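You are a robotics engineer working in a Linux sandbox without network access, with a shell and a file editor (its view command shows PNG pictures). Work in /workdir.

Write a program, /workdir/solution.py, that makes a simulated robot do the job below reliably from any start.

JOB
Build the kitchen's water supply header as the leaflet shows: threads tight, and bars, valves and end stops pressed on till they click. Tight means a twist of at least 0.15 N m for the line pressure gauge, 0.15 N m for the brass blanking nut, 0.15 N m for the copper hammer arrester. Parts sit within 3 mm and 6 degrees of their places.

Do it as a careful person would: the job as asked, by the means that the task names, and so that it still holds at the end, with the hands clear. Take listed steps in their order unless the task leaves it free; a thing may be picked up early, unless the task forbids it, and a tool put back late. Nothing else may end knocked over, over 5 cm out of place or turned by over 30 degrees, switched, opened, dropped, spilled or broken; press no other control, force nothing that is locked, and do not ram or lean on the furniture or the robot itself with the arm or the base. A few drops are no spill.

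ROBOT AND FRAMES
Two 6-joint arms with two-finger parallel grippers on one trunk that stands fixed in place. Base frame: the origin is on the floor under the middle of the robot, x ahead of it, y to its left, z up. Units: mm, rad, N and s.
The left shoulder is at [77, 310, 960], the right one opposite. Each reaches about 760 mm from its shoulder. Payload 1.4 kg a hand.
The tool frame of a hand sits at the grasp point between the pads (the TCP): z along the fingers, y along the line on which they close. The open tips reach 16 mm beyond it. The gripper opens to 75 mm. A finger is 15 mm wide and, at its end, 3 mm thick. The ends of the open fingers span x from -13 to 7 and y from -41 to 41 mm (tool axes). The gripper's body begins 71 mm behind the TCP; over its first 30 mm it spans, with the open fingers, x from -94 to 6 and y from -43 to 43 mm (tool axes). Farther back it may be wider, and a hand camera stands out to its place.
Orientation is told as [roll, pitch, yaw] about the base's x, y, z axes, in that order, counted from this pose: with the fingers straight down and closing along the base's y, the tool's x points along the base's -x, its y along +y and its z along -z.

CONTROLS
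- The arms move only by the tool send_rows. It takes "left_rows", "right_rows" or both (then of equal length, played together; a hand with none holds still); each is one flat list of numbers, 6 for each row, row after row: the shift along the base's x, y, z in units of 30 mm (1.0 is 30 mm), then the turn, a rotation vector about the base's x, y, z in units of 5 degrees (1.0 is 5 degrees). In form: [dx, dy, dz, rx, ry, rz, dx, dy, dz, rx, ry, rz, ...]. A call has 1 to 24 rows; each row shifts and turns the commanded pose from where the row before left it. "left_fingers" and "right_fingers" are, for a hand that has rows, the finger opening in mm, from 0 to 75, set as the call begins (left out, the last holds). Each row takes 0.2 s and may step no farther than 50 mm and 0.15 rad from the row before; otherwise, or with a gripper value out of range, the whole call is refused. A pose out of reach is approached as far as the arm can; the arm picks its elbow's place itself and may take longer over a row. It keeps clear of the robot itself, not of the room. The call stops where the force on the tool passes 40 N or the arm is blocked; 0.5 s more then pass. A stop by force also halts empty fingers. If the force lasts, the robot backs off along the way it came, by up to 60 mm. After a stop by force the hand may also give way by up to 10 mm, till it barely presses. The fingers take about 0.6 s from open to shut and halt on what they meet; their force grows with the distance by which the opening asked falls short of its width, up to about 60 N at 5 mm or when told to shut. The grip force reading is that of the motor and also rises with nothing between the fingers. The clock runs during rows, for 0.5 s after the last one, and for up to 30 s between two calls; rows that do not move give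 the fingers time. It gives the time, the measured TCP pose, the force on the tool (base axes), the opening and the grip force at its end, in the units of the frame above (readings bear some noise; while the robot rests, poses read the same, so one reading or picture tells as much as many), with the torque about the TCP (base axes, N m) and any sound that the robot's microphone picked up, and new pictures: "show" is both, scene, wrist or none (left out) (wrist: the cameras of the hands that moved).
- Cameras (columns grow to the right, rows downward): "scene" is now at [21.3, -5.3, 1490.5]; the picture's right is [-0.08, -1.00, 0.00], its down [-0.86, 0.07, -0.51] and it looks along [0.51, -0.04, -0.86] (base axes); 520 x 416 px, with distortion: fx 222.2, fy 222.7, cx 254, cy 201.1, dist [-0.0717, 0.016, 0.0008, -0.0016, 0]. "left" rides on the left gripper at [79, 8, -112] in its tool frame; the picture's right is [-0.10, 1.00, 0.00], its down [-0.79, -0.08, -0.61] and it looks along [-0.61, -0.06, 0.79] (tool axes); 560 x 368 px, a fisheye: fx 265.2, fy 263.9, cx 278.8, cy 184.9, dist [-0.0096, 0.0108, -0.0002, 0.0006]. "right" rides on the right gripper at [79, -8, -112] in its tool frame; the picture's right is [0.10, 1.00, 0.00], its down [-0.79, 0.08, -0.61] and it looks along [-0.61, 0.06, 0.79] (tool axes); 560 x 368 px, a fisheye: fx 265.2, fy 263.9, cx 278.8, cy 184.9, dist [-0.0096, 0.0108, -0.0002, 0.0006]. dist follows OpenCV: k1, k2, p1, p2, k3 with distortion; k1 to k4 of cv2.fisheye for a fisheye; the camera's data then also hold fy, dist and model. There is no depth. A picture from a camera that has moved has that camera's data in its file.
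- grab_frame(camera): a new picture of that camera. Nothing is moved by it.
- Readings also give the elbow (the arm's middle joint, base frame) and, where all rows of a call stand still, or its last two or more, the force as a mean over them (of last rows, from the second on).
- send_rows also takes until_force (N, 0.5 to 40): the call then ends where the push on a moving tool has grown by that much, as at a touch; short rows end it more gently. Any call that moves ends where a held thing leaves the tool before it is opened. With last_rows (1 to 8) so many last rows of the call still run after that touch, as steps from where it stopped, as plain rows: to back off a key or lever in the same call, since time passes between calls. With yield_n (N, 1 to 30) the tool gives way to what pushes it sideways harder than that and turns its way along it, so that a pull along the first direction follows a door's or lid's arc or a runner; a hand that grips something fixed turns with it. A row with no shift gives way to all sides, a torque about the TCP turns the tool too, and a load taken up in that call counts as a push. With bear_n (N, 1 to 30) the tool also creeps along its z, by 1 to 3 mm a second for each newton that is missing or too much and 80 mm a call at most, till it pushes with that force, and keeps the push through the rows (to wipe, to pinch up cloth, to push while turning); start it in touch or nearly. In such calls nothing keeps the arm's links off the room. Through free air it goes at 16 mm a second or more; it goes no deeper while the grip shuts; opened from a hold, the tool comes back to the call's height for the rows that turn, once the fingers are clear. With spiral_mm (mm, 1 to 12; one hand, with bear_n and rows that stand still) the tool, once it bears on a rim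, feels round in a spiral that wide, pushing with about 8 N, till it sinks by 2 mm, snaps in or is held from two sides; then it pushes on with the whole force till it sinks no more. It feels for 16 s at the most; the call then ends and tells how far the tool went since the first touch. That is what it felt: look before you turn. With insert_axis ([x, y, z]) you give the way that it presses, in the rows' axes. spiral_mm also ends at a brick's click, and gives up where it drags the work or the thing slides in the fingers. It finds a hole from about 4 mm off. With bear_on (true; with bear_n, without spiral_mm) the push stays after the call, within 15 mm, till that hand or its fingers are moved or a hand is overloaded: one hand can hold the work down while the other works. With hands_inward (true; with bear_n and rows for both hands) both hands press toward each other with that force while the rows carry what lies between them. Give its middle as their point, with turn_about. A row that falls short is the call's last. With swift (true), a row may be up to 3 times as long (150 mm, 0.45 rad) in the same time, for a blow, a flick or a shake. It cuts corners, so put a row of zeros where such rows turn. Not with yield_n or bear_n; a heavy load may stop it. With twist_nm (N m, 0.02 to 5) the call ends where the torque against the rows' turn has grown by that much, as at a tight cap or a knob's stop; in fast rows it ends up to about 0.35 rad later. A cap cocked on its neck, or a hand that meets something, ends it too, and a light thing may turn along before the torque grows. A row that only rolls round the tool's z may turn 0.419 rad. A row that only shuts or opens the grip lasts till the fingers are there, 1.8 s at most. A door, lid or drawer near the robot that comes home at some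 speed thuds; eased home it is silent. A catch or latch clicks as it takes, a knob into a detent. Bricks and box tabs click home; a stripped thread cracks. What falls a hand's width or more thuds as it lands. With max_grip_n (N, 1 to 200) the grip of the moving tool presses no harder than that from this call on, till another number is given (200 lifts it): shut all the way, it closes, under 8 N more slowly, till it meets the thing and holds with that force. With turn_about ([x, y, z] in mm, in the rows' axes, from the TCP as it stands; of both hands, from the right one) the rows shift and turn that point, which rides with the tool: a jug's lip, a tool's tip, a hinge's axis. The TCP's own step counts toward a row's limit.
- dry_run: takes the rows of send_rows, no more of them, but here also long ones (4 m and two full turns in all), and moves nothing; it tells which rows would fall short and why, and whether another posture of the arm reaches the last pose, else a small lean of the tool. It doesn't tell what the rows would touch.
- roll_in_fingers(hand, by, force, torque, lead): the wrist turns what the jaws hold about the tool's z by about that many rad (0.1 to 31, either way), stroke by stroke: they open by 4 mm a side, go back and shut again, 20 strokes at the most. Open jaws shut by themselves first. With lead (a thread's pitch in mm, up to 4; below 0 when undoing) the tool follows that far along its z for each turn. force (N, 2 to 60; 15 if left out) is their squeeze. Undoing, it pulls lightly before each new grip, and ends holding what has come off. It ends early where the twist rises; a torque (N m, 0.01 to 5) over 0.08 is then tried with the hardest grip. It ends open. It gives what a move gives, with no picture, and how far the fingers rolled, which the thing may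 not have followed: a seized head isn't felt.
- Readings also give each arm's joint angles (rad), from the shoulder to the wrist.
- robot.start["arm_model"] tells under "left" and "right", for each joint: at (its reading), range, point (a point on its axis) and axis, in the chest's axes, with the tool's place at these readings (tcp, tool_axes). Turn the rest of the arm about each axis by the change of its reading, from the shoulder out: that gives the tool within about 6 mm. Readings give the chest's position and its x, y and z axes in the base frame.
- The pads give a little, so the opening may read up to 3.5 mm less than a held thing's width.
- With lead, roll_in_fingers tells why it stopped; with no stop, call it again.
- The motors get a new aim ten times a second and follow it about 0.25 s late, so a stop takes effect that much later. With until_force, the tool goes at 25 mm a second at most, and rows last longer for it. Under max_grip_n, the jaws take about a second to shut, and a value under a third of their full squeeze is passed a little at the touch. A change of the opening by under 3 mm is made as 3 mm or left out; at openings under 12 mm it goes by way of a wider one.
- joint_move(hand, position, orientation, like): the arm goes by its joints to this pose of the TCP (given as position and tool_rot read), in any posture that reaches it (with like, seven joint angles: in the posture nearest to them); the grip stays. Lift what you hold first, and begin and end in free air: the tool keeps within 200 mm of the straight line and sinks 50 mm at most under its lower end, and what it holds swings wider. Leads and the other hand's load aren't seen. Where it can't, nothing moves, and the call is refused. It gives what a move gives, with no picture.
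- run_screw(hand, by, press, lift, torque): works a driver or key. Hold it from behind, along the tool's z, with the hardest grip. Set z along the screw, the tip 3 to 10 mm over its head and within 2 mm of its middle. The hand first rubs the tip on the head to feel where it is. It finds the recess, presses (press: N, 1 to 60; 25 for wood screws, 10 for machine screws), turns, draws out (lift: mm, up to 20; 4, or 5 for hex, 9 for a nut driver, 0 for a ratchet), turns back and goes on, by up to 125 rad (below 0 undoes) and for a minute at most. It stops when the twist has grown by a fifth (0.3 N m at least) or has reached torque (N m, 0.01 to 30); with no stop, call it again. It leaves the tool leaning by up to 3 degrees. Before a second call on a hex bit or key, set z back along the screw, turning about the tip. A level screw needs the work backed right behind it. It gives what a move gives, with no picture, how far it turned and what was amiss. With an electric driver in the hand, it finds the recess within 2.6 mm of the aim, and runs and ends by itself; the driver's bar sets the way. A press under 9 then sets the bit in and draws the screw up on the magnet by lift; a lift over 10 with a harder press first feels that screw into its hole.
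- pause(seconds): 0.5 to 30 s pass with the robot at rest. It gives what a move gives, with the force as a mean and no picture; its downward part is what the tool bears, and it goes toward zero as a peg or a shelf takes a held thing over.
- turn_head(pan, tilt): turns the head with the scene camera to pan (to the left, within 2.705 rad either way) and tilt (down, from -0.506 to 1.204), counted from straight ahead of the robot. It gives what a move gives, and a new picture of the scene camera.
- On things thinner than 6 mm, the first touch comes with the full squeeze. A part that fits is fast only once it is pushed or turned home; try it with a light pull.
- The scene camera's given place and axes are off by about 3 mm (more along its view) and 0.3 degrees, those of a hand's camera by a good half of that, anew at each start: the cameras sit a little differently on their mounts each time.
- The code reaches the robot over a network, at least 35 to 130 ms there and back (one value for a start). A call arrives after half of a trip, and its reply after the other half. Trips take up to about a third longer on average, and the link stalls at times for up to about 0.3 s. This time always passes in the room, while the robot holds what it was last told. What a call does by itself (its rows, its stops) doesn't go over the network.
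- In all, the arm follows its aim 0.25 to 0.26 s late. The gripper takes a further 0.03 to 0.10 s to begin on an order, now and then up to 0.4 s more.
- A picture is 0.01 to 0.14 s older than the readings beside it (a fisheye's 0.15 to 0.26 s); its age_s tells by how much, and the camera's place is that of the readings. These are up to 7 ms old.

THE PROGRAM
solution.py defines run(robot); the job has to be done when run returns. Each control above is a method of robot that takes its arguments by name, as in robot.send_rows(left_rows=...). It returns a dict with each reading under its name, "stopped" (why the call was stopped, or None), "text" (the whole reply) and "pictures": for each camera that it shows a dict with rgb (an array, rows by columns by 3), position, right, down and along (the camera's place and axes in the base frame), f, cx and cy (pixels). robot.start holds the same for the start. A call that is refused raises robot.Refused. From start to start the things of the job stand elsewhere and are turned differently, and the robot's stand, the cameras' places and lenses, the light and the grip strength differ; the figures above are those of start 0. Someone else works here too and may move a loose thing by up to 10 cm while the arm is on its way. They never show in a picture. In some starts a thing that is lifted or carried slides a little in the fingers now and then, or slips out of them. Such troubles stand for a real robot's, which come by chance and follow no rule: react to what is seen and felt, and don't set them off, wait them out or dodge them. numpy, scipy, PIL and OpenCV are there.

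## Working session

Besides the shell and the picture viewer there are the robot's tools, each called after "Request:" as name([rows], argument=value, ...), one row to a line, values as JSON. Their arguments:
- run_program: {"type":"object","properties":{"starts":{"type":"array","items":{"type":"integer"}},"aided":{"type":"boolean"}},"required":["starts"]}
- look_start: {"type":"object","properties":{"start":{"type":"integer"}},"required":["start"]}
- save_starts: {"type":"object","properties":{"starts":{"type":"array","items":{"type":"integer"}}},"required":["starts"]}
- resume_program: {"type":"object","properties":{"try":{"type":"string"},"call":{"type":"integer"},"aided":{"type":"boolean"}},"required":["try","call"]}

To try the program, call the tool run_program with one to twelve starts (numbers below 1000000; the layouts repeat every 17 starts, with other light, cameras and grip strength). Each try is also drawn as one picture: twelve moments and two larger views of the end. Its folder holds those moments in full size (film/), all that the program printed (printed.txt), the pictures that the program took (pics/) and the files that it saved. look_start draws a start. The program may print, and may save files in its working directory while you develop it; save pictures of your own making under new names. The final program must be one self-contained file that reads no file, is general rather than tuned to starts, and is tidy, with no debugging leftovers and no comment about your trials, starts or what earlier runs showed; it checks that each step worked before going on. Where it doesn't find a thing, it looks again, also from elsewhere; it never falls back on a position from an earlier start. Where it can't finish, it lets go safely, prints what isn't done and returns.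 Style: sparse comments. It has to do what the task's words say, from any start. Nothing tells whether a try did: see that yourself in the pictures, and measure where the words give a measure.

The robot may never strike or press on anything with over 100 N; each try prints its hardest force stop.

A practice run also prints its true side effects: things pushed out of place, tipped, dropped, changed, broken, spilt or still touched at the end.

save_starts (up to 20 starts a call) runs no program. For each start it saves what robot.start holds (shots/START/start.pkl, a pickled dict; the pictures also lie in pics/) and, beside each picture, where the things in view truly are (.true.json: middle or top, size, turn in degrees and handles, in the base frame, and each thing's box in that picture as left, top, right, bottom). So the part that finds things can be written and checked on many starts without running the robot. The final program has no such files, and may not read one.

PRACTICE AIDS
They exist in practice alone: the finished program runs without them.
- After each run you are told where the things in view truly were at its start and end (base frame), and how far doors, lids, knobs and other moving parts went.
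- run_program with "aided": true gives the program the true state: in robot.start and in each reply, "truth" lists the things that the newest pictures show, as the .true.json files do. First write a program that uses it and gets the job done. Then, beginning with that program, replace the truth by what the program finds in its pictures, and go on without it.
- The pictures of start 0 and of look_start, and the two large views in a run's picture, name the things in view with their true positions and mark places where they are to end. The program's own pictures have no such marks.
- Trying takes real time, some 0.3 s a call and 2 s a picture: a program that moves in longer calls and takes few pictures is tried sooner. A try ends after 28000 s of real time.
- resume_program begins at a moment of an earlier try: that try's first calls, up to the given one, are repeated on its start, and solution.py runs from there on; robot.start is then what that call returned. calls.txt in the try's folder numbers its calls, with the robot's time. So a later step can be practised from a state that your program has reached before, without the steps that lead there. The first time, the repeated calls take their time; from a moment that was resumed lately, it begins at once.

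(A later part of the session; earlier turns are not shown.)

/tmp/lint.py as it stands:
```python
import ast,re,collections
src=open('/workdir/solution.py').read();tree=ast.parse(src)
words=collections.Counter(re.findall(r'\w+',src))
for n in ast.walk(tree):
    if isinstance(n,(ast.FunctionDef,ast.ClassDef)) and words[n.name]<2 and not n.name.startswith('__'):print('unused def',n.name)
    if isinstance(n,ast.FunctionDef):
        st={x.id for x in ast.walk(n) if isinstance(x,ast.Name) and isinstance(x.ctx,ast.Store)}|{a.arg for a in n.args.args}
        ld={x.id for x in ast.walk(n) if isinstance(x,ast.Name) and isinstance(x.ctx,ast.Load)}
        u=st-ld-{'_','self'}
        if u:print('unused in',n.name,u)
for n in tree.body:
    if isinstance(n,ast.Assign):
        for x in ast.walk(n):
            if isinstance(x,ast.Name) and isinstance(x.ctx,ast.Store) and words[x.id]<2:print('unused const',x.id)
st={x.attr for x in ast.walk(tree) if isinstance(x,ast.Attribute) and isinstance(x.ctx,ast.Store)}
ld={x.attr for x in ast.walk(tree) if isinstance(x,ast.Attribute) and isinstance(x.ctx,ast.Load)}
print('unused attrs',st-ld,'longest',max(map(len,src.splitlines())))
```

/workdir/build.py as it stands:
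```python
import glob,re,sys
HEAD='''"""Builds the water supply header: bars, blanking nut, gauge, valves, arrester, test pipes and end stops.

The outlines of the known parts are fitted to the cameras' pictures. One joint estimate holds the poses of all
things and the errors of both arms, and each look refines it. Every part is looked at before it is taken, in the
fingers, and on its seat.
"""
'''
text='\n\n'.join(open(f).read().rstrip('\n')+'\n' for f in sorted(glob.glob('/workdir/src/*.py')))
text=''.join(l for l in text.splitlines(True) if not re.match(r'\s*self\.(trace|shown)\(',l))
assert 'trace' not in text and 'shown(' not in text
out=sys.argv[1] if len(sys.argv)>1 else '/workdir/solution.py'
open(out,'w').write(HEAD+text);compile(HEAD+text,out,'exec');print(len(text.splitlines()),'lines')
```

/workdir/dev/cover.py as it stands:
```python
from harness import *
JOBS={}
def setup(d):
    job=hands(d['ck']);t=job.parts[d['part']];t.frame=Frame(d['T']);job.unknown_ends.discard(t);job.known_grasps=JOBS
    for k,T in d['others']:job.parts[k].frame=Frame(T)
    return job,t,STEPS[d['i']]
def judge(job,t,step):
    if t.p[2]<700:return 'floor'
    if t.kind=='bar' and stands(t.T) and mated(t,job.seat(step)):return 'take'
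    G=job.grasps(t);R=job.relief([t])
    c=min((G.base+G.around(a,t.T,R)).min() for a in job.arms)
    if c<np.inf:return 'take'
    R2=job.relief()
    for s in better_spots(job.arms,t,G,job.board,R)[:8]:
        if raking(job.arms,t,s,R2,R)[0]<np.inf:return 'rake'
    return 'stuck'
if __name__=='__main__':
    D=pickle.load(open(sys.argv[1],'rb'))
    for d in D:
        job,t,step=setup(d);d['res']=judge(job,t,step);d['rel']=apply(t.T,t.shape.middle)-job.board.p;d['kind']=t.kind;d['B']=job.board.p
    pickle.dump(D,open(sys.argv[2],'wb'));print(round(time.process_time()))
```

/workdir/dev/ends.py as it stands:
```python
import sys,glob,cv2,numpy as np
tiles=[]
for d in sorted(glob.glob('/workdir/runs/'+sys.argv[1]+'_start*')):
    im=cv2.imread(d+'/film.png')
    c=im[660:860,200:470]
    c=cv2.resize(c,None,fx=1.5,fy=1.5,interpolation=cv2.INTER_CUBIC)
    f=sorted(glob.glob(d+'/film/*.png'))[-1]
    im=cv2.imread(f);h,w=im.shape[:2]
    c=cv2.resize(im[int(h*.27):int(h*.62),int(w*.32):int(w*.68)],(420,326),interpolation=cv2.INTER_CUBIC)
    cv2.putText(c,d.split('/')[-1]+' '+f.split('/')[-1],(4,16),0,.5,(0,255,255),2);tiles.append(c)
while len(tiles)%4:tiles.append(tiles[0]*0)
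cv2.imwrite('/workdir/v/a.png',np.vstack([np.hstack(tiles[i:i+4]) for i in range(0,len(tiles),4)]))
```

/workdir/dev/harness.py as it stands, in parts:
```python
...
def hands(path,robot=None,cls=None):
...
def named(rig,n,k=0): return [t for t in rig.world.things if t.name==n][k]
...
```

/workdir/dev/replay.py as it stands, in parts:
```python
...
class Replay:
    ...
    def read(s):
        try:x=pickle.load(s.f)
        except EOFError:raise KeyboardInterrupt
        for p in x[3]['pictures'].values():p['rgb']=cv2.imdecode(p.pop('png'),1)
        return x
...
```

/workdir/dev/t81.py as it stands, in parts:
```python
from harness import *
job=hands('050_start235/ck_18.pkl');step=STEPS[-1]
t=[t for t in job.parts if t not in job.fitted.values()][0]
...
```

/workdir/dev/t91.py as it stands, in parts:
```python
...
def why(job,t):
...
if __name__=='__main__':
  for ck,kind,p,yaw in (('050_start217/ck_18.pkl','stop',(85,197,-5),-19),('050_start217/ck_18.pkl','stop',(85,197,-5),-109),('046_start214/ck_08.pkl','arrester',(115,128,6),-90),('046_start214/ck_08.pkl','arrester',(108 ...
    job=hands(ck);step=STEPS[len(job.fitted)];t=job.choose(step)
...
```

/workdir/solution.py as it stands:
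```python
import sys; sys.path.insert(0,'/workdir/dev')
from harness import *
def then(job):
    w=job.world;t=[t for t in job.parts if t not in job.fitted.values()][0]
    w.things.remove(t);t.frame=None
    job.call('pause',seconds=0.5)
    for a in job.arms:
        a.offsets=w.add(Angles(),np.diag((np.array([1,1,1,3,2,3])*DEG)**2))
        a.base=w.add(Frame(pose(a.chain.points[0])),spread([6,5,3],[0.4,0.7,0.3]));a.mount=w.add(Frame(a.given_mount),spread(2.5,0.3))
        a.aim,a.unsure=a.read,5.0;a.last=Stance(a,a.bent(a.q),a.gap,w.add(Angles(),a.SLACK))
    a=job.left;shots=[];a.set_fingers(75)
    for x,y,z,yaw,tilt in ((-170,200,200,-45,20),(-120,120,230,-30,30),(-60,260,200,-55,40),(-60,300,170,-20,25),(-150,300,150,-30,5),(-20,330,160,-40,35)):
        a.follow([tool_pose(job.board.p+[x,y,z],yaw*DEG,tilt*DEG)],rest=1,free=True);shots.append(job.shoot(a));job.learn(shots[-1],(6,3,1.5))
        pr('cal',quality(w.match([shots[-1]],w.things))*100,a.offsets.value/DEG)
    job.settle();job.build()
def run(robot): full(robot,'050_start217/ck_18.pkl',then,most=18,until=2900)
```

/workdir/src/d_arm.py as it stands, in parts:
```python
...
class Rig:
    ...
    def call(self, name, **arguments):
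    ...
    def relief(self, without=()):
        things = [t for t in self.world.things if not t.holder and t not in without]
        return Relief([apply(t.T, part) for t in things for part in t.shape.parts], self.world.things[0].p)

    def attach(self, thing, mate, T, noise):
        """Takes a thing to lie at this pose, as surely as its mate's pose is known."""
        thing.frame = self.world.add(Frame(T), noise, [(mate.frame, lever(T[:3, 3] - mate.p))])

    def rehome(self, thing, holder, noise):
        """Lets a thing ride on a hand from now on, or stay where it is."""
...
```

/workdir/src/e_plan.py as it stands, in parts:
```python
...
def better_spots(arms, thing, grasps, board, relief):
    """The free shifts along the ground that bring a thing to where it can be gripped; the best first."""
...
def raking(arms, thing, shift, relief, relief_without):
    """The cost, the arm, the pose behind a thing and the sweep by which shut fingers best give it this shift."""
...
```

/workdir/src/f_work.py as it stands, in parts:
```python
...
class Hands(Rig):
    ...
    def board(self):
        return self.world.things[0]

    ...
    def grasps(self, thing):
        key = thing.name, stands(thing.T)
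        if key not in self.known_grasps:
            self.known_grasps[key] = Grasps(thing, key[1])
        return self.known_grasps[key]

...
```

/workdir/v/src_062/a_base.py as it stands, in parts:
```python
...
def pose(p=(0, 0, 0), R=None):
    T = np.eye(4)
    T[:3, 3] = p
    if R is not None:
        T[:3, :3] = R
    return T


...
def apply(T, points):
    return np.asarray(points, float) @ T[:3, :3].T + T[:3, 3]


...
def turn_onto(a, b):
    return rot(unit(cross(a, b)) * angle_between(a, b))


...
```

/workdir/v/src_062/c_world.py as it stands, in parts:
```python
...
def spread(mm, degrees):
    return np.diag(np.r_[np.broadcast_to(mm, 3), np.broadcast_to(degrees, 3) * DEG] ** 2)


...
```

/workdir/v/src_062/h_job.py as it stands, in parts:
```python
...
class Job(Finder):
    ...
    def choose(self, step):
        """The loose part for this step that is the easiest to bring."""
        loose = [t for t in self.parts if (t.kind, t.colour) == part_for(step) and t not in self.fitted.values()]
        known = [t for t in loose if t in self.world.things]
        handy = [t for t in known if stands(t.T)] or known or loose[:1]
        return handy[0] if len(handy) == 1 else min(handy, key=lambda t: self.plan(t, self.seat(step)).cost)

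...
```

Request:
resume_program(try="062_start523", call=915)

```text
start 523: the program ran to its end; ended at 1717 s after 65 calls; force stops 0; side effects: none; picture: runs/063_start523/film.png
truly, at the start (base frame, mm): red test pipe middle [369.0, -191.0, 787.0], turned -89.0 degrees; red test pipe middle [537.0, -189.0, 787.0], turned -89.0 degrees; blue test pipe middle [425.0, -190.0, 787.0], turned -89.0 degrees; blue test pipe middle [593.0, -188.0, 787.0], turned -89.0 degrees; blue test pipe middle [481.0, -190.0, 787.0], turned -89.0 degrees; red header bar middle [483.0, 411.0, 773.0], turned 6.0 degrees; red push-fit valve middle [369.0, -263.0, 779.0], turned 1.0 degrees; brass end stop middle [386.0, 259.0, 763.0], turned -84.0 degrees; red push-fit valve middle [537.0, -261.0, 779.0], turned 1.0 degrees; brass end stop middle [554.0, 275.0, 763.0], turned -84.0 degrees; blue header bar middle [481.0, -328.0, 773.0], turned 1.0 degrees; blue push-fit valve middle [425.0, -262.0, 779.0], turned 1.0 degrees; brass end stop middle [442.0, 264.0, 763.0], turned -84.0 degrees; blue push-fit valve middle [593.0, -260.0, 779.0], turned 1.0 degrees; brass end stop middle [609.0, 280.0, 763.0], turned -84.0 degrees; blue push-fit valve middle [481.0, -262.0, 779.0], turned 1.0 degrees
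truly, at the end (base frame, mm): red test pipe middle [588.0, 80.0, 868.0], turned -64.0 degrees; red test pipe middle [588.0, 139.0, 868.0], turned -140.0 degrees; blue test pipe middle [488.0, 80.0, 868.0], turned -8.0 degrees; blue test pipe middle [488.0, 139.0, 868.0], turned -96.0 degrees; blue test pipe middle [489.0, 20.0, 868.0], turned -9.0 degrees; red header bar middle [588.0, 61.0, 789.0], turned -90.0 degrees; red push-fit valve middle [582.0, 140.0, 823.0], turned -90.0 degrees; brass end stop middle [489.0, 20.0, 900.0], turned -178.0 degrees; red push-fit valve middle [582.0, 80.0, 823.0], turned -91.0 degrees; brass end stop middle [588.0, 80.0, 900.0], turned -109.0 degrees; blue header bar middle [488.0, 61.0, 789.0], turned -90.0 degrees; blue push-fit valve middle [482.0, 20.0, 823.0], turned -90.0 degrees; brass end stop middle [488.0, 80.0, 900.0], turned -38.0 degrees; blue push-fit valve middle [482.0, 140.0, 823.0], turned -91.0 degrees; brass end stop middle [488.0, 139.0, 900.0], turned -67.0 degrees; blue push-fit valve middle [482.0, 80.0, 823.0], turned -90.0 degrees
DONE 20 of 20 t 1716.7 cpu 24 real 120 MB 258
```

```bash
cd /workdir; grep -E "LEG|!!|rake" runs/063_start523/log.txt | cut -c1-160; python3 - <<'EOF'
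s=open('runs/057_start422/solution.py').read().replace('050_start235/ck_18','046_start214/ck_08')
s=s.replace("t=[t for t in job.parts if t not in job.fitted.values()][0]","t=named(job,'arrester')")
s=s.replace("    job.call('pause'","""    tr=[o for o in w.things if o.kind=='tray' and o.p[1]>0][0];job.rehome(tr,None,spread([4,4,.1],[.05,.05,2]))
    for o in w.things:
        if o.kind=='stop':job.attach(o,tr,o.T,spread([1.5,1.5,.3],[.1,.1,5]))
    job.call('pause'""").replace('until=2900','until=3500')
open('solution.py','w').write(s)
EOF
```

```text
LEG stop left False 21.4 h [-1.4  8.2 12.2] from (-20, 24, 12) to (-30, 22) [ 379.4 -106.7  751.6] [ 0.9 -0.5  0. ]
LEG stop right True 1.8 h [ 0.  0. 16.] from (-30, -14) to (0, 75) [489.4 135.9 887.2] [0. 0. 1.]
```

Request:
resume_program(try="062_start520", call=644)

```text
start 520: the program ran to its end; ended at 1247 s after 32 calls; force stops 0; side effects: none; picture: runs/064_start520/film.png
truly, at the start (base frame, mm): red test pipe middle [370.0, -233.0, 787.0], turned -90.0 degrees; red test pipe middle [538.0, -233.0, 787.0], turned -90.0 degrees; blue test pipe middle [426.0, -233.0, 787.0], turned -90.0 degrees; blue test pipe middle [594.0, -233.0, 787.0], turned -90.0 degrees; blue test pipe middle [482.0, -233.0, 787.0], turned -90.0 degrees; red header bar middle [495.0, 431.0, 773.0], turned -7.0 degrees; red push-fit valve middle [370.0, -305.0, 779.0], turned 0.0 degrees; brass end stop middle [366.0, 304.0, 763.0], turned -97.0 degrees; red push-fit valve middle [538.0, -305.0, 779.0], turned 0.0 degrees; brass end stop middle [533.0, 283.0, 763.0], turned -97.0 degrees; blue header bar middle [481.0, -371.0, 773.0], turned 0.0 degrees; blue push-fit valve middle [426.0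, -305.0, 779.0], turned 0.0 degrees; brass end stop middle [422.0, 297.0, 763.0], turned -97.0 degrees; blue push-fit valve middle [594.0, -305.0, 779.0], turned 0.0 degrees; brass end stop middle [589.0, 276.0, 763.0], turned -97.0 degrees; blue push-fit valve middle [482.0, -305.0, 779.0], turned 0.0 degrees
truly, at the end (base frame, mm): red test pipe middle [370.0, -233.0, 787.0], turned -90.0 degrees; red test pipe middle [538.0, -233.0, 787.0], turned -90.0 degrees; blue test pipe middle [426.0, -233.0, 787.0], turned -90.0 degrees; blue test pipe middle [594.0, -233.0, 787.0], turned -90.0 degrees; blue test pipe middle [482.0, -233.0, 787.0], turned -90.0 degrees; red header bar middle [588.0, 61.0, 789.0], turned -90.0 degrees; red push-fit valve middle [582.0, 80.0, 823.0], turned -90.0 degrees; brass end stop middle [366.0, 303.0, 763.0], turned -100.0 degrees; red push-fit valve middle [582.0, 139.0, 824.0], turned -91.0 degrees; brass end stop middle [532.0, 275.0, 763.0], turned -99.0 degrees; blue header bar middle [488.0, 61.0, 789.0], turned -90.0 degrees; blue push-fit valve middle [482.0, 80.0, 823.0], turned -91.0 degrees; brass end stop middle [422.0, 293.0, 763.0], turned -100.0 degrees; blue push-fit valve middle [482.0, 140.0, 823.0], turned -90.0 degrees; brass end stop middle [579.0, 235.0, 752.0], turned 176.0 degrees; blue push-fit valve middle [482.0, 20.0, 823.0], turned -90.0 degrees
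#569 the arrester can't be taken where it was seen
#575 the arrester can't be taken where it was seen
#581 the arrester can't be taken where it was seen
GAVE UP the arrester at port 4 of the red bar won't go on
DONE 9 of 20 t 1247.0 cpu 63 real 104 MB 373
```

```bash
cd /workdir/dev; grep -E "cal|examine|LEG|!!|rake" ../runs/064_start520/log.txt | cut -c1-160; cat > t97.py <<'EOF'
from t91 import *
import re
ex=[l for l in open('../runs/064_start520/log.txt') if 'examine' in l]
job=hands('046_start214/ck_08.pkl');step=STEPS[9];t=job.choose(step);pr(job.board.p)
for l in ex:
    p,z=[np.array(x.split(),float) for x in re.findall(r'\[([^\]]*)\]',l)]
    if int(l.split(']')[-1].split()[1])<47:continue
    t.frame.value=pose(p,turn_onto(EZ,z));pr(apply(t.T,t.shape.middle)-job.board.p,z);why(job,t)
    R,R2=job.relief([t]),job.relief()
    S=better_spots(job.arms,t,job.grasps(t),job.board,R);print(S)
    for s in (EY*60,EY*115,-EY*60,-EX*25):
        c,a,st,sw=raking(job.arms,t,s,R2,R);pr(s,c,a.side,yt(st),apply(st,TIP)-job.board.p)
EOF
python3 t97.py
```

```text
cal 57.0 [-0.  -0.6 -0.  -1.3 -0.2  1.7]
cal 62.4 [-0.3 -0.7  0.1 -1.4 -0.7  1.4]
cal 60.0 [-0.1  0.5 -0.2 -1.6 -0.9  1.8]
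cal 59.6 [-0.1  1.1 -0.7 -1.5 -0.9  1.8]
cal 55.2 [-0.3  1.  -0.9 -1.1 -0.8  1.5]
cal 60.5 [-0.3  1.  -1.1 -1.  -0.8  1.5]
  #569 t=1184.9 examine arrester [647.9 192.5 768.4] [ 0.2 -0.9 -0.3] 3 54 30 0 False
LEG arrester left True inf h [ 0.  0. 21.] from (82, -86, -65) to (180, -180) [586.  -43.8 793.2] [ 0. -0.  1.]
!! #569 t=1184.9 Lost("the arrester can't be taken where it was seen")
  #575 t=1217.3 examine arrester [660.7 211.3 756.3] [-0.1 -1.  -0.1] 3 61 32 0 False
LEG arrester left True inf h [ 0.  0. 21.] from (83, -84, -60) to (180, -180) [586.4 -43.2 793.1] [ 0. -0.  1.]
!! #575 t=1217.3 Lost("the arrester can't be taken where it was seen")
  #581 t=1247.0 examine arrester [650.1 190.4 767.3] [ 0.2 -0.9 -0.4] 3 53 29 0 False
LEG arrester left True inf h [ 0.  0. 21.] from (82, -84, -61) to (180, -180) [587.  -44.4 793.1] [ 0. -0.  1.]
!! #581 t=1247.0 Lost("the arrester can't be taken where it was seen")
[535.7  48.1 757.3]
[122.9  96.5  -4.9] [ 0.2 -0.9 -0.3]
   left 24.6 0.6 room -6.9 ease 23.3 (89, -8, -35) at [ 0. -0. 21.] limit [-4.  18.8 16. ] [101.7 130.6  -6.9] -6.9
   left 24.6 1 room -6.9 ease 23.3 (89, -8, -35) at [ 0. -0. 21.] limit [-4.  18.8 16. ] [101.7 130.6  -6.9] -6.9
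[]
[ 0. 60.  0.] inf left (-37, -58, 28) [122.9  40.5  -8.9]
[  0. 115.   0.] inf left (-37, -58, 28) [122.9  40.5  -8.9]
[ -0. -60.  -0.] inf left (-37, -58, 28) [122.9 156.   -8.9]
[-25.  -0.  -0.] inf left (-37, -58, 28) [148.3  96.5  -8.9]
[119.9 112.1  -6.1] [-0.1 -1.  -0.1]
[]
[ 0. 60.  0.] inf left (-37, -58, 28) [119.9  54.2 -10.1]
[  0. 115.   0.] inf left (-37, -58, 28) [119.9  54.2 -10.1]
[ -0. -60.  -0.] inf left (-37, -58, 28) [119.9 172.  -10.1]
[-25.  -0.  -0.] inf left (-37, -58, 28) [144.9 112.1 -10.1]
[124.7  96.  -10.6] [ 0.2 -0.9 -0.4]
   left 24.6 0.6 room -9.0 ease 24.8 (86, -1, -34) at [-0. -0. 21.] limit [-4.  18.8 16. ] [103.6 130.2  -8.9] -9.0
   left 24.6 1 room -9.0 ease 24.8 (86, -1, -34) at [-0. -0. 21.] limit [-4.  18.8 16. ] [103.6 130.2  -8.9] -9.0
[]
[ 0. 60.  0.] inf left (-37, -58, 28) [124.7  41.4 -14.6]
[  0. 115.   0.] inf left (-37, -58, 28) [124.7  41.4 -14.6]
[ -0. -60.  -0.] inf left (-37, -58, 28) [124.7 154.7 -14.6]
[-25.  -0.  -0.] inf left (-37, -58, 28) [149.8  96.  -14.6]
```

```bash
cd /workdir; python3 build.py; python3 /tmp/lint.py; cp solution.py v/built_065.py; cp -r src v/src_065; md5sum solution.py; diff v/built_062.py solution.py
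```

```text
2295 lines
unused attrs set() longest 143
401cc437299215c057e18c64a00df68f  solution.py
1063c1063
<     def go(self, goal, relief, fingers=None):
---
>     def go(self, goal, relief, fingers=None, via=()):
1070c1070,1071
<         way, path = self.swing(up[-1], down[-1], relief, skin), up[-1:]
---
>         stations, path = [up[-1], *via, down[-1]], up[-1:]
>         way = [T for A, B in zip(stations, stations[1:]) for T in self.swing(A, B, relief, skin)]
1228d1228
<         pinches += [(TIP, 14)] * (not standing and thing.kind == "pipe")
1230c1230
<                 for point, cost in pinch_points(thing, standing) for pinch, more in pinches for tilt in tilts]
---
>                 for point, cost in pinch_points(thing, standing) for pinch, more in pinches + [(TIP, 14)] * (not standing) for tilt in tilts]
1251a1252,1253
>         # Where nothing else fits, the fingertips may come down on a ledge beside the thing.
>         cramped = np.select([room > 0.8, room > -2], [(4 / np.maximum(room, 0.8)) ** 2, 30 - 6 * room], np.inf)
1253c1255
<             return (5 / np.maximum(ease - 1, 0)) ** 2 + (4 / np.maximum(room, 0)) ** 2 + awkward
---
>             return (5 / np.maximum(ease - 1, 0)) ** 2 + cramped + awkward
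1361a1364
> FRONT, SIDE = -90, 180
1533c1536,1537
<         if self.leeway(arm, way[-1], [thing]) < -1 or norm((way[-1] - tool)[:3, 3]) > 45:
---
>         planned, leeway = self.leeway(arm, np.array([tool, way[-1]]), [thing])
>         if leeway < min(planned, 0) - 1 or norm((way[-1] - tool)[:3, 3]) > 45:
1612a1617,1630
>     def bring(self, arm, T, height):
>         """Carries the held thing to hover over a pose. It goes round by the board's front, since the hand can't
>         reach what falls between the bars or behind them; only the near end of the rear bar is made for at once."""
>         thing, relief, goal, via = arm.load, self.relief(), self.holding(arm, T, height), []
>         start, end, shoulder = thing.p - self.board.p, T[:3, 3] - self.board.p, arm.chain.points[0]
>         by_front = (end[0] < 0 or start[1] * end[1] < 0) if abs(start[1]) > SIDE else start[0] < FRONT
>         if by_front and thing.kind != "bar":
>             for point in (point for point in (start, end) if point[0] > FRONT):
>                 spot = self.board.p + [FRONT, np.clip(point[1], -SIDE, SIDE), 0]
>                 turn = heading(spot - shoulder) - heading(T[:3, 3] - shoulder)
>                 poses = np.array([upright(spot + EZ * z, turn) @ pose(-T[:3, 3] - EZ * height) @ goal for z in range(0, 250, 5)])
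>                 via += list(poses[(arm.room(poses, relief, arm.skin()) >= 16) & (arm.ease(poses) > 3)][:1])
>         arm.go(goal, relief, via=via)
> 
1615c1633
<         arm.go(self.holding(arm, T, 14), self.relief())
---
>         self.bring(arm, T, 14)
1660c1678
<         arm.go(self.holding(arm, place(), lip + hover), self.relief())
---
>         self.bring(arm, place(), lip + hover)
```

Request:
run_program(starts=[600,601,602,603,604,605,606,607])

```text
start 600: the program ran to its end; ended at 1659 s after 999 calls; force stops 0; side effects: none; picture: runs/065_start600/film.png
truly, at the start (base frame, mm): red test pipe middle [354.0, -190.0, 787.0], turned -85.0 degrees; red test pipe middle [521.0, -177.0, 787.0], turned -85.0 degrees; blue test pipe middle [410.0, -185.0, 787.0], turned -85.0 degrees; blue test pipe middle [577.0, -172.0, 787.0], turned -85.0 degrees; blue test pipe middle [466.0, -181.0, 787.0], turned -85.0 degrees; red header bar middle [494.0, 473.0, 773.0], turned 2.0 degrees; red push-fit valve middle [341.0, -249.0, 763.0], turned 163.0 degrees; brass end stop middle [387.0, 328.0, 763.0], turned -88.0 degrees; red push-fit valve middle [527.0, -248.0, 779.0], turned 5.0 degrees; brass end stop middle [555.0, 332.0, 763.0], turned -88.0 degrees; blue header bar middle [474.0, -358.0, 770.0], turned -10.0 degrees; blue push-fit valve middle [416.0, -257.0, 779.0], turned 5.0 degrees; brass end stop middle [443.0, 329.0, 763.0], turned -88.0 degrees; blue push-fit valve middle [583.0, -244.0, 779.0], turned 5.0 degrees; brass end stop middle [611.0, 334.0, 763.0], turned -88.0 degrees; blue push-fit valve middle [471.0, -253.0, 779.0], turned 5.0 degrees
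truly, at the end (base frame, mm): red test pipe middle [588.0, 130.0, 868.0], turned -70.0 degrees; red test pipe middle [588.0, 190.0, 868.0], turned -49.0 degrees; blue test pipe middle [488.0, 130.0, 868.0], turned -42.0 degrees; blue test pipe middle [488.0, 190.0, 868.0], turned -93.0 degrees; blue test pipe middle [488.0, 70.0, 868.0], turned 0.0 degrees; red header bar middle [588.0, 111.0, 789.0], turned -90.0 degrees; red push-fit valve middle [582.0, 190.0, 823.0], turned -91.0 degrees; brass end stop middle [488.0, 69.0, 900.0], turned 156.0 degrees; red push-fit valve middle [582.0, 130.0, 823.0], turned -90.0 degrees; brass end stop middle [588.0, 189.0, 900.0], turned -79.0 degrees; blue header bar middle [488.0, 111.0, 789.0], turned -90.0 degrees; blue push-fit valve middle [482.0, 70.0, 823.0], turned -91.0 degrees; brass end stop middle [488.0, 130.0, 900.0], turned -72.0 degrees; blue push-fit valve middle [482.0, 190.0, 823.0], turned -90.0 degrees; brass end stop middle [488.0, 190.0, 900.0], turned -92.0 degrees; blue push-fit valve middle [482.0, 130.0, 823.0], turned -90.0 degrees
the nut is tight at 0.38 N m
the gauge is tight at 0.44 N m
the arrester is tight at 0.45 N m
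The header is built.

start 601: the program ran to its end; ended at 1528 s after 924 calls; force stops 0; side effects: none; picture: runs/065_start601/film.png
truly, at the start (base frame, mm): red test pipe middle [412.0, -253.0, 787.0], turned -94.0 degrees; red test pipe middle [579.0, -264.0, 787.0], turned -94.0 degrees; blue test pipe middle [468.0, -256.0, 787.0], turned -94.0 degrees; blue test pipe middle [635.0, -268.0, 787.0], turned -94.0 degrees; blue test pipe middle [524.0, -260.0, 787.0], turned -94.0 degrees; red header bar middle [524.0, 406.0, 773.0], turned -6.0 degrees; red push-fit valve middle [357.0, -318.0, 754.0], turned 144.0 degrees; brass end stop middle [399.0, 276.0, 763.0], turned -96.0 degrees; red push-fit valve middle [575.0, -336.0, 779.0], turned -4.0 degrees; brass end stop middle [566.0, 259.0, 763.0], turned -96.0 degrees; blue header bar middle [531.0, -436.0, 771.0], turned 19.0 degrees; blue push-fit valve middle [463.0, -328.0, 779.0], turned -4.0 degrees; brass end stop middle [455.0, 270.0, 763.0], turned -96.0 degrees; blue push-fit valve middle [630.0, -339.0, 779.0], turned -4.0 degrees; brass end stop middle [622.0, 253.0, 763.0], turned -96.0 degrees; blue push-fit valve middle [519.0, -332.0, 779.0], turned -4.0 degrees
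truly, at the end (base frame, mm): red test pipe middle [638.0, 30.0, 868.0], turned -65.0 degrees; red test pipe middle [638.0, 90.0, 868.0], turned -132.0 degrees; blue test pipe middle [538.0, 30.0, 868.0], turned -132.0 degrees; blue test pipe middle [538.0, 90.0, 868.0], turned -65.0 degrees; blue test pipe middle [538.0, -31.0, 868.0], turned -59.0 degrees; red header bar middle [638.0, 11.0, 789.0], turned -90.0 degrees; red push-fit valve middle [632.0, 90.0, 823.0], turned -90.0 degrees; brass end stop middle [538.0, 90.0, 900.0], turned -35.0 degrees; red push-fit valve middle [632.0, 30.0, 823.0], turned -90.0 degrees; brass end stop middle [638.0, 30.0, 900.0], turned -68.0 degrees; blue header bar middle [538.0, 11.0, 789.0], turned -90.0 degrees; blue push-fit valve middle [532.0, 30.0, 823.0], turned -90.0 degrees; brass end stop middle [538.0, 30.0, 900.0], turned 168.0 degrees; blue push-fit valve middle [532.0, 90.0, 823.0], turned -89.0 degrees; brass end stop middle [538.0, -31.0, 900.0], turned -149.0 degrees; blue push-fit valve middle [532.0, -30.0, 823.0], turned -90.0 degrees
the nut is tight at 0.64 N m
the gauge is tight at 0.57 N m
the arrester is tight at 0.61 N m
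The header is built.

start 602: the program ran to its end; ended at 1665 s after 1022 calls; force stops 0; side effects: none; picture: runs/065_start602/film.png
truly, at the start (base frame, mm): red test pipe middle [402.0, -213.0, 787.0], turned -89.0 degrees; red test pipe middle [570.0, -211.0, 787.0], turned -89.0 degrees; blue test pipe middle [458.0, -212.0, 787.0], turned -89.0 degrees; blue test pipe middle [626.0, -210.0, 787.0], turned -89.0 degrees; blue test pipe middle [514.0, -212.0, 787.0], turned -89.0 degrees; red header bar middle [523.0, 405.0, 773.0], turned 2.0 degrees; red push-fit valve middle [403.0, -285.0, 779.0], turned 1.0 degrees; brass end stop middle [417.0, 258.0, 763.0], turned -88.0 degrees; red push-fit valve middle [571.0, -283.0, 779.0], turned 1.0 degrees; brass end stop middle [585.0, 265.0, 763.0], turned -88.0 degrees; blue header bar middle [515.0, -350.0, 773.0], turned 1.0 degrees; blue push-fit valve middle [459.0, -284.0, 779.0], turned 1.0 degrees; brass end stop middle [473.0, 260.0, 763.0], turned -88.0 degrees; blue push-fit valve middle [627.0, -282.0, 779.0], turned 1.0 degrees; brass end stop middle [641.0, 267.0, 763.0], turned -88.0 degrees; blue push-fit valve middle [515.0, -284.0, 779.0], turned 1.0 degrees
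truly, at the end (base frame, mm): red test pipe middle [638.0, 80.0, 868.0], turned -48.0 degrees; red test pipe middle [638.0, 140.0, 868.0], turned -51.0 degrees; blue test pipe middle [538.0, 80.0, 868.0], turned -130.0 degrees; blue test pipe middle [539.0, 140.0, 868.0], turned -91.0 degrees; blue test pipe middle [538.0, 20.0, 868.0], turned -35.0 degrees; red header bar middle [638.0, 61.0, 789.0], turned -90.0 degrees; red push-fit valve middle [632.0, 80.0, 823.0], turned -90.0 degrees; brass end stop middle [538.0, 19.0, 900.0], turned -52.0 degrees; red push-fit valve middle [632.0, 140.0, 823.0], turned -90.0 degrees; brass end stop middle [637.0, 80.0, 900.0], turned -108.0 degrees; blue header bar middle [538.0, 61.0, 789.0], turned -90.0 degrees; blue push-fit valve middle [532.0, 80.0, 823.0], turned -90.0 degrees; brass end stop middle [538.0, 80.0, 900.0], turned -39.0 degrees; blue push-fit valve middle [532.0, 140.0, 823.0], turned -89.0 degrees; brass end stop middle [539.0, 140.0, 900.0], turned -89.0 degrees; blue push-fit valve middle [532.0, 20.0, 823.0], turned -91.0 degrees
the nut is tight at 0.26 N m
the gauge is tight at 0.57 N m
the arrester is tight at 0.71 N m
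The header is built.

start 603: the program ran to its end; ended at 1560 s after 945 calls; force stops 0; side effects: none; picture: runs/065_start603/film.png
truly, at the start (base frame, mm): red test pipe middle [407.0, -194.0, 787.0], turned -86.0 degrees; red test pipe middle [575.0, -181.0, 787.0], turned -86.0 degrees; blue test pipe middle [463.0, -190.0, 787.0], turned -86.0 degrees; blue test pipe middle [631.0, -177.0, 787.0], turned -86.0 degrees; blue test pipe middle [519.0, -186.0, 787.0], turned -86.0 degrees; red header bar middle [529.0, 425.0, 773.0], turned 0.0 degrees; red push-fit valve middle [413.0, -266.0, 779.0], turned 4.0 degrees; brass end stop middle [418.0, 283.0, 763.0], turned -90.0 degrees; red push-fit valve middle [580.0, -253.0, 779.0], turned 4.0 degrees; brass end stop middle [586.0, 283.0, 763.0], turned -90.0 degrees; blue header bar middle [528.0, -323.0, 773.0], turned 4.0 degrees; blue push-fit valve middle [468.0, -262.0, 779.0], turned 4.0 degrees; brass end stop middle [474.0, 283.0, 763.0], turned -90.0 degrees; blue push-fit valve middle [636.0, -249.0, 779.0], turned 4.0 degrees; brass end stop middle [642.0, 283.0, 763.0], turned -90.0 degrees; blue push-fit valve middle [524.0, -257.0, 779.0], turned 4.0 degrees
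truly, at the end (base frame, mm): red test pipe middle [638.0, 80.0, 868.0], turned -53.0 degrees; red test pipe middle [639.0, 140.0, 868.0], turned -61.0 degrees; blue test pipe middle [538.0, 80.0, 868.0], turned -51.0 degrees; blue test pipe middle [538.0, 139.0, 868.0], turned -78.0 degrees; blue test pipe middle [538.0, 20.0, 868.0], turned -44.0 degrees; red header bar middle [638.0, 61.0, 789.0], turned -90.0 degrees; red push-fit valve middle [632.0, 80.0, 823.0], turned -89.0 degrees; brass end stop middle [538.0, 20.0, 900.0], turned 166.0 degrees; red push-fit valve middle [632.0, 140.0, 823.0], turned -90.0 degrees; brass end stop middle [638.0, 80.0, 900.0], turned -130.0 degrees; blue header bar middle [538.0, 61.0, 789.0], turned -90.0 degrees; blue push-fit valve middle [532.0, 80.0, 823.0], turned -90.0 degrees; brass end stop middle [538.0, 80.0, 900.0], turned -47.0 degrees; blue push-fit valve middle [532.0, 140.0, 823.0], turned -90.0 degrees; brass end stop middle [538.0, 139.0, 900.0], turned -99.0 degrees; blue push-fit valve middle [532.0, 20.0, 823.0], turned -90.0 degrees
the nut is tight at 0.26 N m
the gauge is tight at 1.62 N m
the arrester is tight at 0.60 N m
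The header is built.

start 604: the program ran to its end; ended at 1667 s after 1022 calls; force stops 0; side effects: none; picture: runs/065_start604/film.png
truly, at the start (base frame, mm): red test pipe middle [410.0, -193.0, 787.0], turned -95.0 degrees; red test pipe middle [577.0, -208.0, 787.0], turned -95.0 degrees; blue test pipe middle [466.0, -198.0, 787.0], turned -95.0 degrees; blue test pipe middle [633.0, -213.0, 787.0], turned -95.0 degrees; blue test pipe middle [521.0, -203.0, 787.0], turned -95.0 degrees; red header bar middle [522.0, 412.0, 773.0], turned -2.0 degrees; red push-fit valve middle [403.0, -264.0, 779.0], turned -5.0 degrees; brass end stop middle [407.0, 274.0, 763.0], turned -92.0 degrees; red push-fit valve middle [570.0, -280.0, 779.0], turned -5.0 degrees; brass end stop middle [575.0, 269.0, 763.0], turned -92.0 degrees; blue header bar middle [508.0, -340.0, 773.0], turned -5.0 degrees; blue push-fit valve middle [459.0, -270.0, 779.0], turned -5.0 degrees; brass end stop middle [463.0, 272.0, 763.0], turned -92.0 degrees; blue push-fit valve middle [626.0, -285.0, 779.0], turned -5.0 degrees; brass end stop middle [687.0, 263.0, 752.0], turned 94.0 degrees; blue push-fit valve middle [515.0, -275.0, 779.0], turned -5.0 degrees
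truly, at the end (base frame, mm): red test pipe middle [638.0, 80.0, 868.0], turned -69.0 degrees; red test pipe middle [639.0, 140.0, 868.0], turned -77.0 degrees; blue test pipe middle [538.0, 80.0, 868.0], turned -125.0 degrees; blue test pipe middle [538.0, 140.0, 868.0], turned -74.0 degrees; blue test pipe middle [538.0, 19.0, 868.0], turned -18.0 degrees; red header bar middle [638.0, 61.0, 789.0], turned -90.0 degrees; red push-fit valve middle [632.0, 80.0, 823.0], turned -91.0 degrees; brass end stop middle [538.0, 19.0, 900.0], turned -48.0 degrees; red push-fit valve middle [632.0, 140.0, 823.0], turned -90.0 degrees; brass end stop middle [638.0, 79.0, 900.0], turned -162.0 degrees; blue header bar middle [538.0, 61.0, 789.0], turned -90.0 degrees; blue push-fit valve middle [532.0, 80.0, 823.0], turned -90.0 degrees; brass end stop middle [538.0, 80.0, 900.0], turned 180.0 degrees; blue push-fit valve middle [532.0, 140.0, 823.0], turned -89.0 degrees; brass end stop middle [538.0, 140.0, 900.0], turned -165.0 degrees; blue push-fit valve middle [532.0, 20.0, 823.0], turned -89.0 degrees
the nut is tight at 0.39 N m
the gauge is tight at 0.68 N m
stopped in row 8 (right hand): the held thing left the tool; the commanded pose is now the measured one
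the red valve isn't in the fingers
stopped in row 3 (right hand): the held thing left the tool; the commanded pose is now the measured one
the blue valve isn't in the fingers
the arrester is tight at 0.23 N m
pressing the stop: stopped in row 4 (right hand): the arm was blocked; the commanded pose is now the measured one
The header is built.

start 605: the program ran to its end; ended at 1538 s after 935 calls; force stops 0; side effects: none; picture: runs/065_start605/film.png
truly, at the start (base frame, mm): red test pipe middle [370.0, -233.0, 787.0], turned -90.0 degrees; red test pipe middle [538.0, -233.0, 787.0], turned -90.0 degrees; blue test pipe middle [426.0, -233.0, 787.0], turned -90.0 degrees; blue test pipe middle [594.0, -233.0, 787.0], turned -90.0 degrees; blue test pipe middle [482.0, -233.0, 787.0], turned -90.0 degrees; red header bar middle [495.0, 431.0, 773.0], turned -7.0 degrees; red push-fit valve middle [370.0, -305.0, 779.0], turned 0.0 degrees; brass end stop middle [366.0, 304.0, 763.0], turned -97.0 degrees; red push-fit valve middle [538.0, -305.0, 779.0], turned 0.0 degrees; brass end stop middle [533.0, 283.0, 763.0], turned -97.0 degrees; blue header bar middle [481.0, -371.0, 773.0], turned 0.0 degrees; blue push-fit valve middle [426.0, -305.0, 779.0], turned 0.0 degrees; brass end stop middle [422.0, 297.0, 763.0], turned -97.0 degrees; blue push-fit valve middle [594.0, -305.0, 779.0], turned 0.0 degrees; brass end stop middle [589.0, 276.0, 763.0], turned -97.0 degrees; blue push-fit valve middle [482.0, -305.0, 779.0], turned 0.0 degrees
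truly, at the end (base frame, mm): red test pipe middle [588.0, 80.0, 868.0], turned -55.0 degrees; red test pipe middle [588.0, 140.0, 868.0], turned -125.0 degrees; blue test pipe middle [488.0, 80.0, 868.0], turned -122.0 degrees; blue test pipe middle [488.0, 140.0, 868.0], turned -98.0 degrees; blue test pipe middle [489.0, 20.0, 868.0], turned -3.0 degrees; red header bar middle [588.0, 61.0, 789.0], turned -90.0 degrees; red push-fit valve middle [582.0, 80.0, 823.0], turned -90.0 degrees; brass end stop middle [488.0, 140.0, 900.0], turned 149.0 degrees; red push-fit valve middle [582.0, 140.0, 823.0], turned -90.0 degrees; brass end stop middle [588.0, 80.0, 900.0], turned -150.0 degrees; blue header bar middle [488.0, 61.0, 789.0], turned -90.0 degrees; blue push-fit valve middle [482.0, 80.0, 823.0], turned -90.0 degrees; brass end stop middle [488.0, 80.0, 900.0], turned -112.0 degrees; blue push-fit valve middle [482.0, 140.0, 823.0], turned -90.0 degrees; brass end stop middle [489.0, 20.0, 900.0], turned -123.0 degrees; blue push-fit valve middle [482.0, 20.0, 823.0], turned -89.0 degrees
the nut is tight at 0.41 N m
the gauge is tight at 1.06 N m
the arrester is tight at 0.29 N m
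stopped in row 2 (left hand): the held thing left the tool; the commanded pose is now the measured one
the stop isn't in the fingers
The header is built.

start 606: the program ran to its end; ended at 1655 s after 1031 calls; force stops 0; side effects: none; picture: runs/065_start606/film.png
truly, at the start (base frame, mm): red test pipe middle [399.0, -231.0, 787.0], turned -92.0 degrees; red test pipe middle [567.0, -236.0, 787.0], turned -92.0 degrees; blue test pipe middle [455.0, -232.0, 787.0], turned -92.0 degrees; blue test pipe middle [623.0, -237.0, 787.0], turned -92.0 degrees; blue test pipe middle [511.0, -234.0, 787.0], turned -92.0 degrees; red header bar middle [513.0, 422.0, 773.0], turned 0.0 degrees; red push-fit valve middle [397.0, -303.0, 779.0], turned -2.0 degrees; brass end stop middle [402.0, 280.0, 763.0], turned -90.0 degrees; red push-fit valve middle [565.0, -308.0, 779.0], turned -2.0 degrees; brass end stop middle [570.0, 280.0, 763.0], turned -90.0 degrees; blue header bar middle [506.0, -372.0, 773.0], turned -2.0 degrees; blue push-fit valve middle [453.0, -304.0, 779.0], turned -2.0 degrees; brass end stop middle [458.0, 280.0, 763.0], turned -90.0 degrees; blue push-fit valve middle [621.0, -309.0, 779.0], turned -2.0 degrees; brass end stop middle [626.0, 280.0, 763.0], turned -90.0 degrees; blue push-fit valve middle [509.0, -306.0, 779.0], turned -2.0 degrees
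truly, at the end (base frame, mm): red test pipe middle [638.0, 80.0, 868.0], turned -60.0 degrees; red test pipe middle [639.0, 139.0, 868.0], turned -97.0 degrees; blue test pipe middle [538.0, 19.0, 868.0], turned -3.0 degrees; blue test pipe middle [538.0, 80.0, 868.0], turned -76.0 degrees; blue test pipe middle [538.0, 140.0, 868.0], turned -15.0 degrees; red header bar middle [638.0, 61.0, 789.0], turned -90.0 degrees; red push-fit valve middle [632.0, 80.0, 823.0], turned -89.0 degrees; brass end stop middle [538.0, 19.0, 900.0], turned 177.0 degrees; red push-fit valve middle [632.0, 140.0, 823.0], turned -90.0 degrees; brass end stop middle [638.0, 80.0, 900.0], turned -150.0 degrees; blue header bar middle [538.0, 61.0, 789.0], turned -90.0 degrees; blue push-fit valve middle [532.0, 80.0, 823.0], turned -90.0 degrees; brass end stop middle [538.0, 80.0, 900.0], turned -46.0 degrees; blue push-fit valve middle [532.0, 140.0, 823.0], turned -89.0 degrees; brass end stop middle [538.0, 140.0, 900.0], turned -90.0 degrees; blue push-fit valve middle [532.0, 20.0, 823.0], turned -90.0 degrees
the nut is tight at 0.41 N m
the gauge is tight at 0.28 N m
the arrester is tight at 0.43 N m
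The header is built.

start 607: the program ran to its end; ended at 1706 s after 957 calls; force stops 0; side effects: none; picture: runs/065_start607/film.png
truly, at the start (base frame, mm): red test pipe middle [401.0, -225.0, 787.0], turned -87.0 degrees; red test pipe middle [569.0, -217.0, 787.0], turned -87.0 degrees; blue test pipe middle [457.0, -222.0, 787.0], turned -87.0 degrees; blue test pipe middle [624.0, -214.0, 787.0], turned -87.0 degrees; blue test pipe middle [513.0, -219.0, 787.0], turned -87.0 degrees; red header bar middle [514.0, 393.0, 773.0], turned 1.0 degrees; red push-fit valve middle [367.0, -293.0, 754.0], turned 177.0 degrees; brass end stop middle [407.0, 249.0, 763.0], turned -89.0 degrees; red push-fit valve middle [572.0, -288.0, 779.0], turned 3.0 degrees; brass end stop middle [575.0, 253.0, 763.0], turned -89.0 degrees; blue header bar middle [519.0, -357.0, 773.0], turned 3.0 degrees; blue push-fit valve middle [460.0, -294.0, 779.0], turned 3.0 degrees; brass end stop middle [463.0, 250.0, 763.0], turned -89.0 degrees; blue push-fit valve middle [647.0, -278.0, 763.0], turned -1.0 degrees; brass end stop middle [631.0, 254.0, 763.0], turned -89.0 degrees; blue push-fit valve middle [516.0, -291.0, 779.0], turned 3.0 degrees
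truly, at the end (base frame, mm): red test pipe middle [638.0, 30.0, 868.0], turned -63.0 degrees; red test pipe middle [638.0, 90.0, 868.0], turned -129.0 degrees; blue test pipe middle [538.0, 30.0, 868.0], turned -122.0 degrees; blue test pipe middle [539.0, 90.0, 868.0], turned -82.0 degrees; blue test pipe middle [538.0, -30.0, 868.0], turned -42.0 degrees; red header bar middle [638.0, 11.0, 789.0], turned -90.0 degrees; red push-fit valve middle [632.0, 90.0, 823.0], turned -90.0 degrees; brass end stop middle [539.0, 90.0, 900.0], turned -172.0 degrees; red push-fit valve middle [632.0, 30.0, 823.0], turned -90.0 degrees; brass end stop middle [638.0, 90.0, 900.0], turned -80.0 degrees; blue header bar middle [538.0, 11.0, 789.0], turned -90.0 degrees; blue push-fit valve middle [532.0, 30.0, 823.0], turned -89.0 degrees; brass end stop middle [538.0, -30.0, 900.0], turned -49.0 degrees; blue push-fit valve middle [532.0, 90.0, 823.0], turned -90.0 degrees; brass end stop middle [638.0, 30.0, 900.0], turned -108.0 degrees; blue push-fit valve middle [532.0, -30.0, 823.0], turned -91.0 degrees
the nut is tight at 0.53 N m
the gauge is tight at 0.47 N m
the red valve hasn't clicked
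the arrester is tight at 0.65 N m
The header is built.
```

```bash
cd /workdir; python3 dev/ends.py 065; grep -n -i -E "block|stop" runs/065_start604/calls.txt | head; ls runs/065_start604; tail -60 runs/065_start604/calls.txt | tr '\n' ';' | cut -c1-600
```

```text
calls.txt
film
film.png
pics
printed.txt
solution.py
963 1572.5 s send_rows;964 1573.3 s send_rows;965 1575.2 s send_rows;966 1575.3 s grab_frame;967 1577.3 s send_rows;968 1578.7 s send_rows;969 1580.0 s send_rows;970 1581.4 s send_rows;971 1582.8 s send_rows;972 1584.5 s send_rows;973 1585.5 s send_rows;974 1587.1 s send_rows;975 1587.2 s grab_frame;976 1595.7 s send_rows;977 1595.7 s grab_frame;978 1597.7 s send_rows;979 1598.4 s send_rows;980 1599.4 s send_rows;981 1600.8 s send_rows;982 1606.4 s send_rows;983 1608.8 s send_rows;984 1608.8 s grab_frame;985 1610.4 s send_rows;986 1611.8 s send_rows;987 1612.7 s send_rows;988 1613.7 s send_row
```

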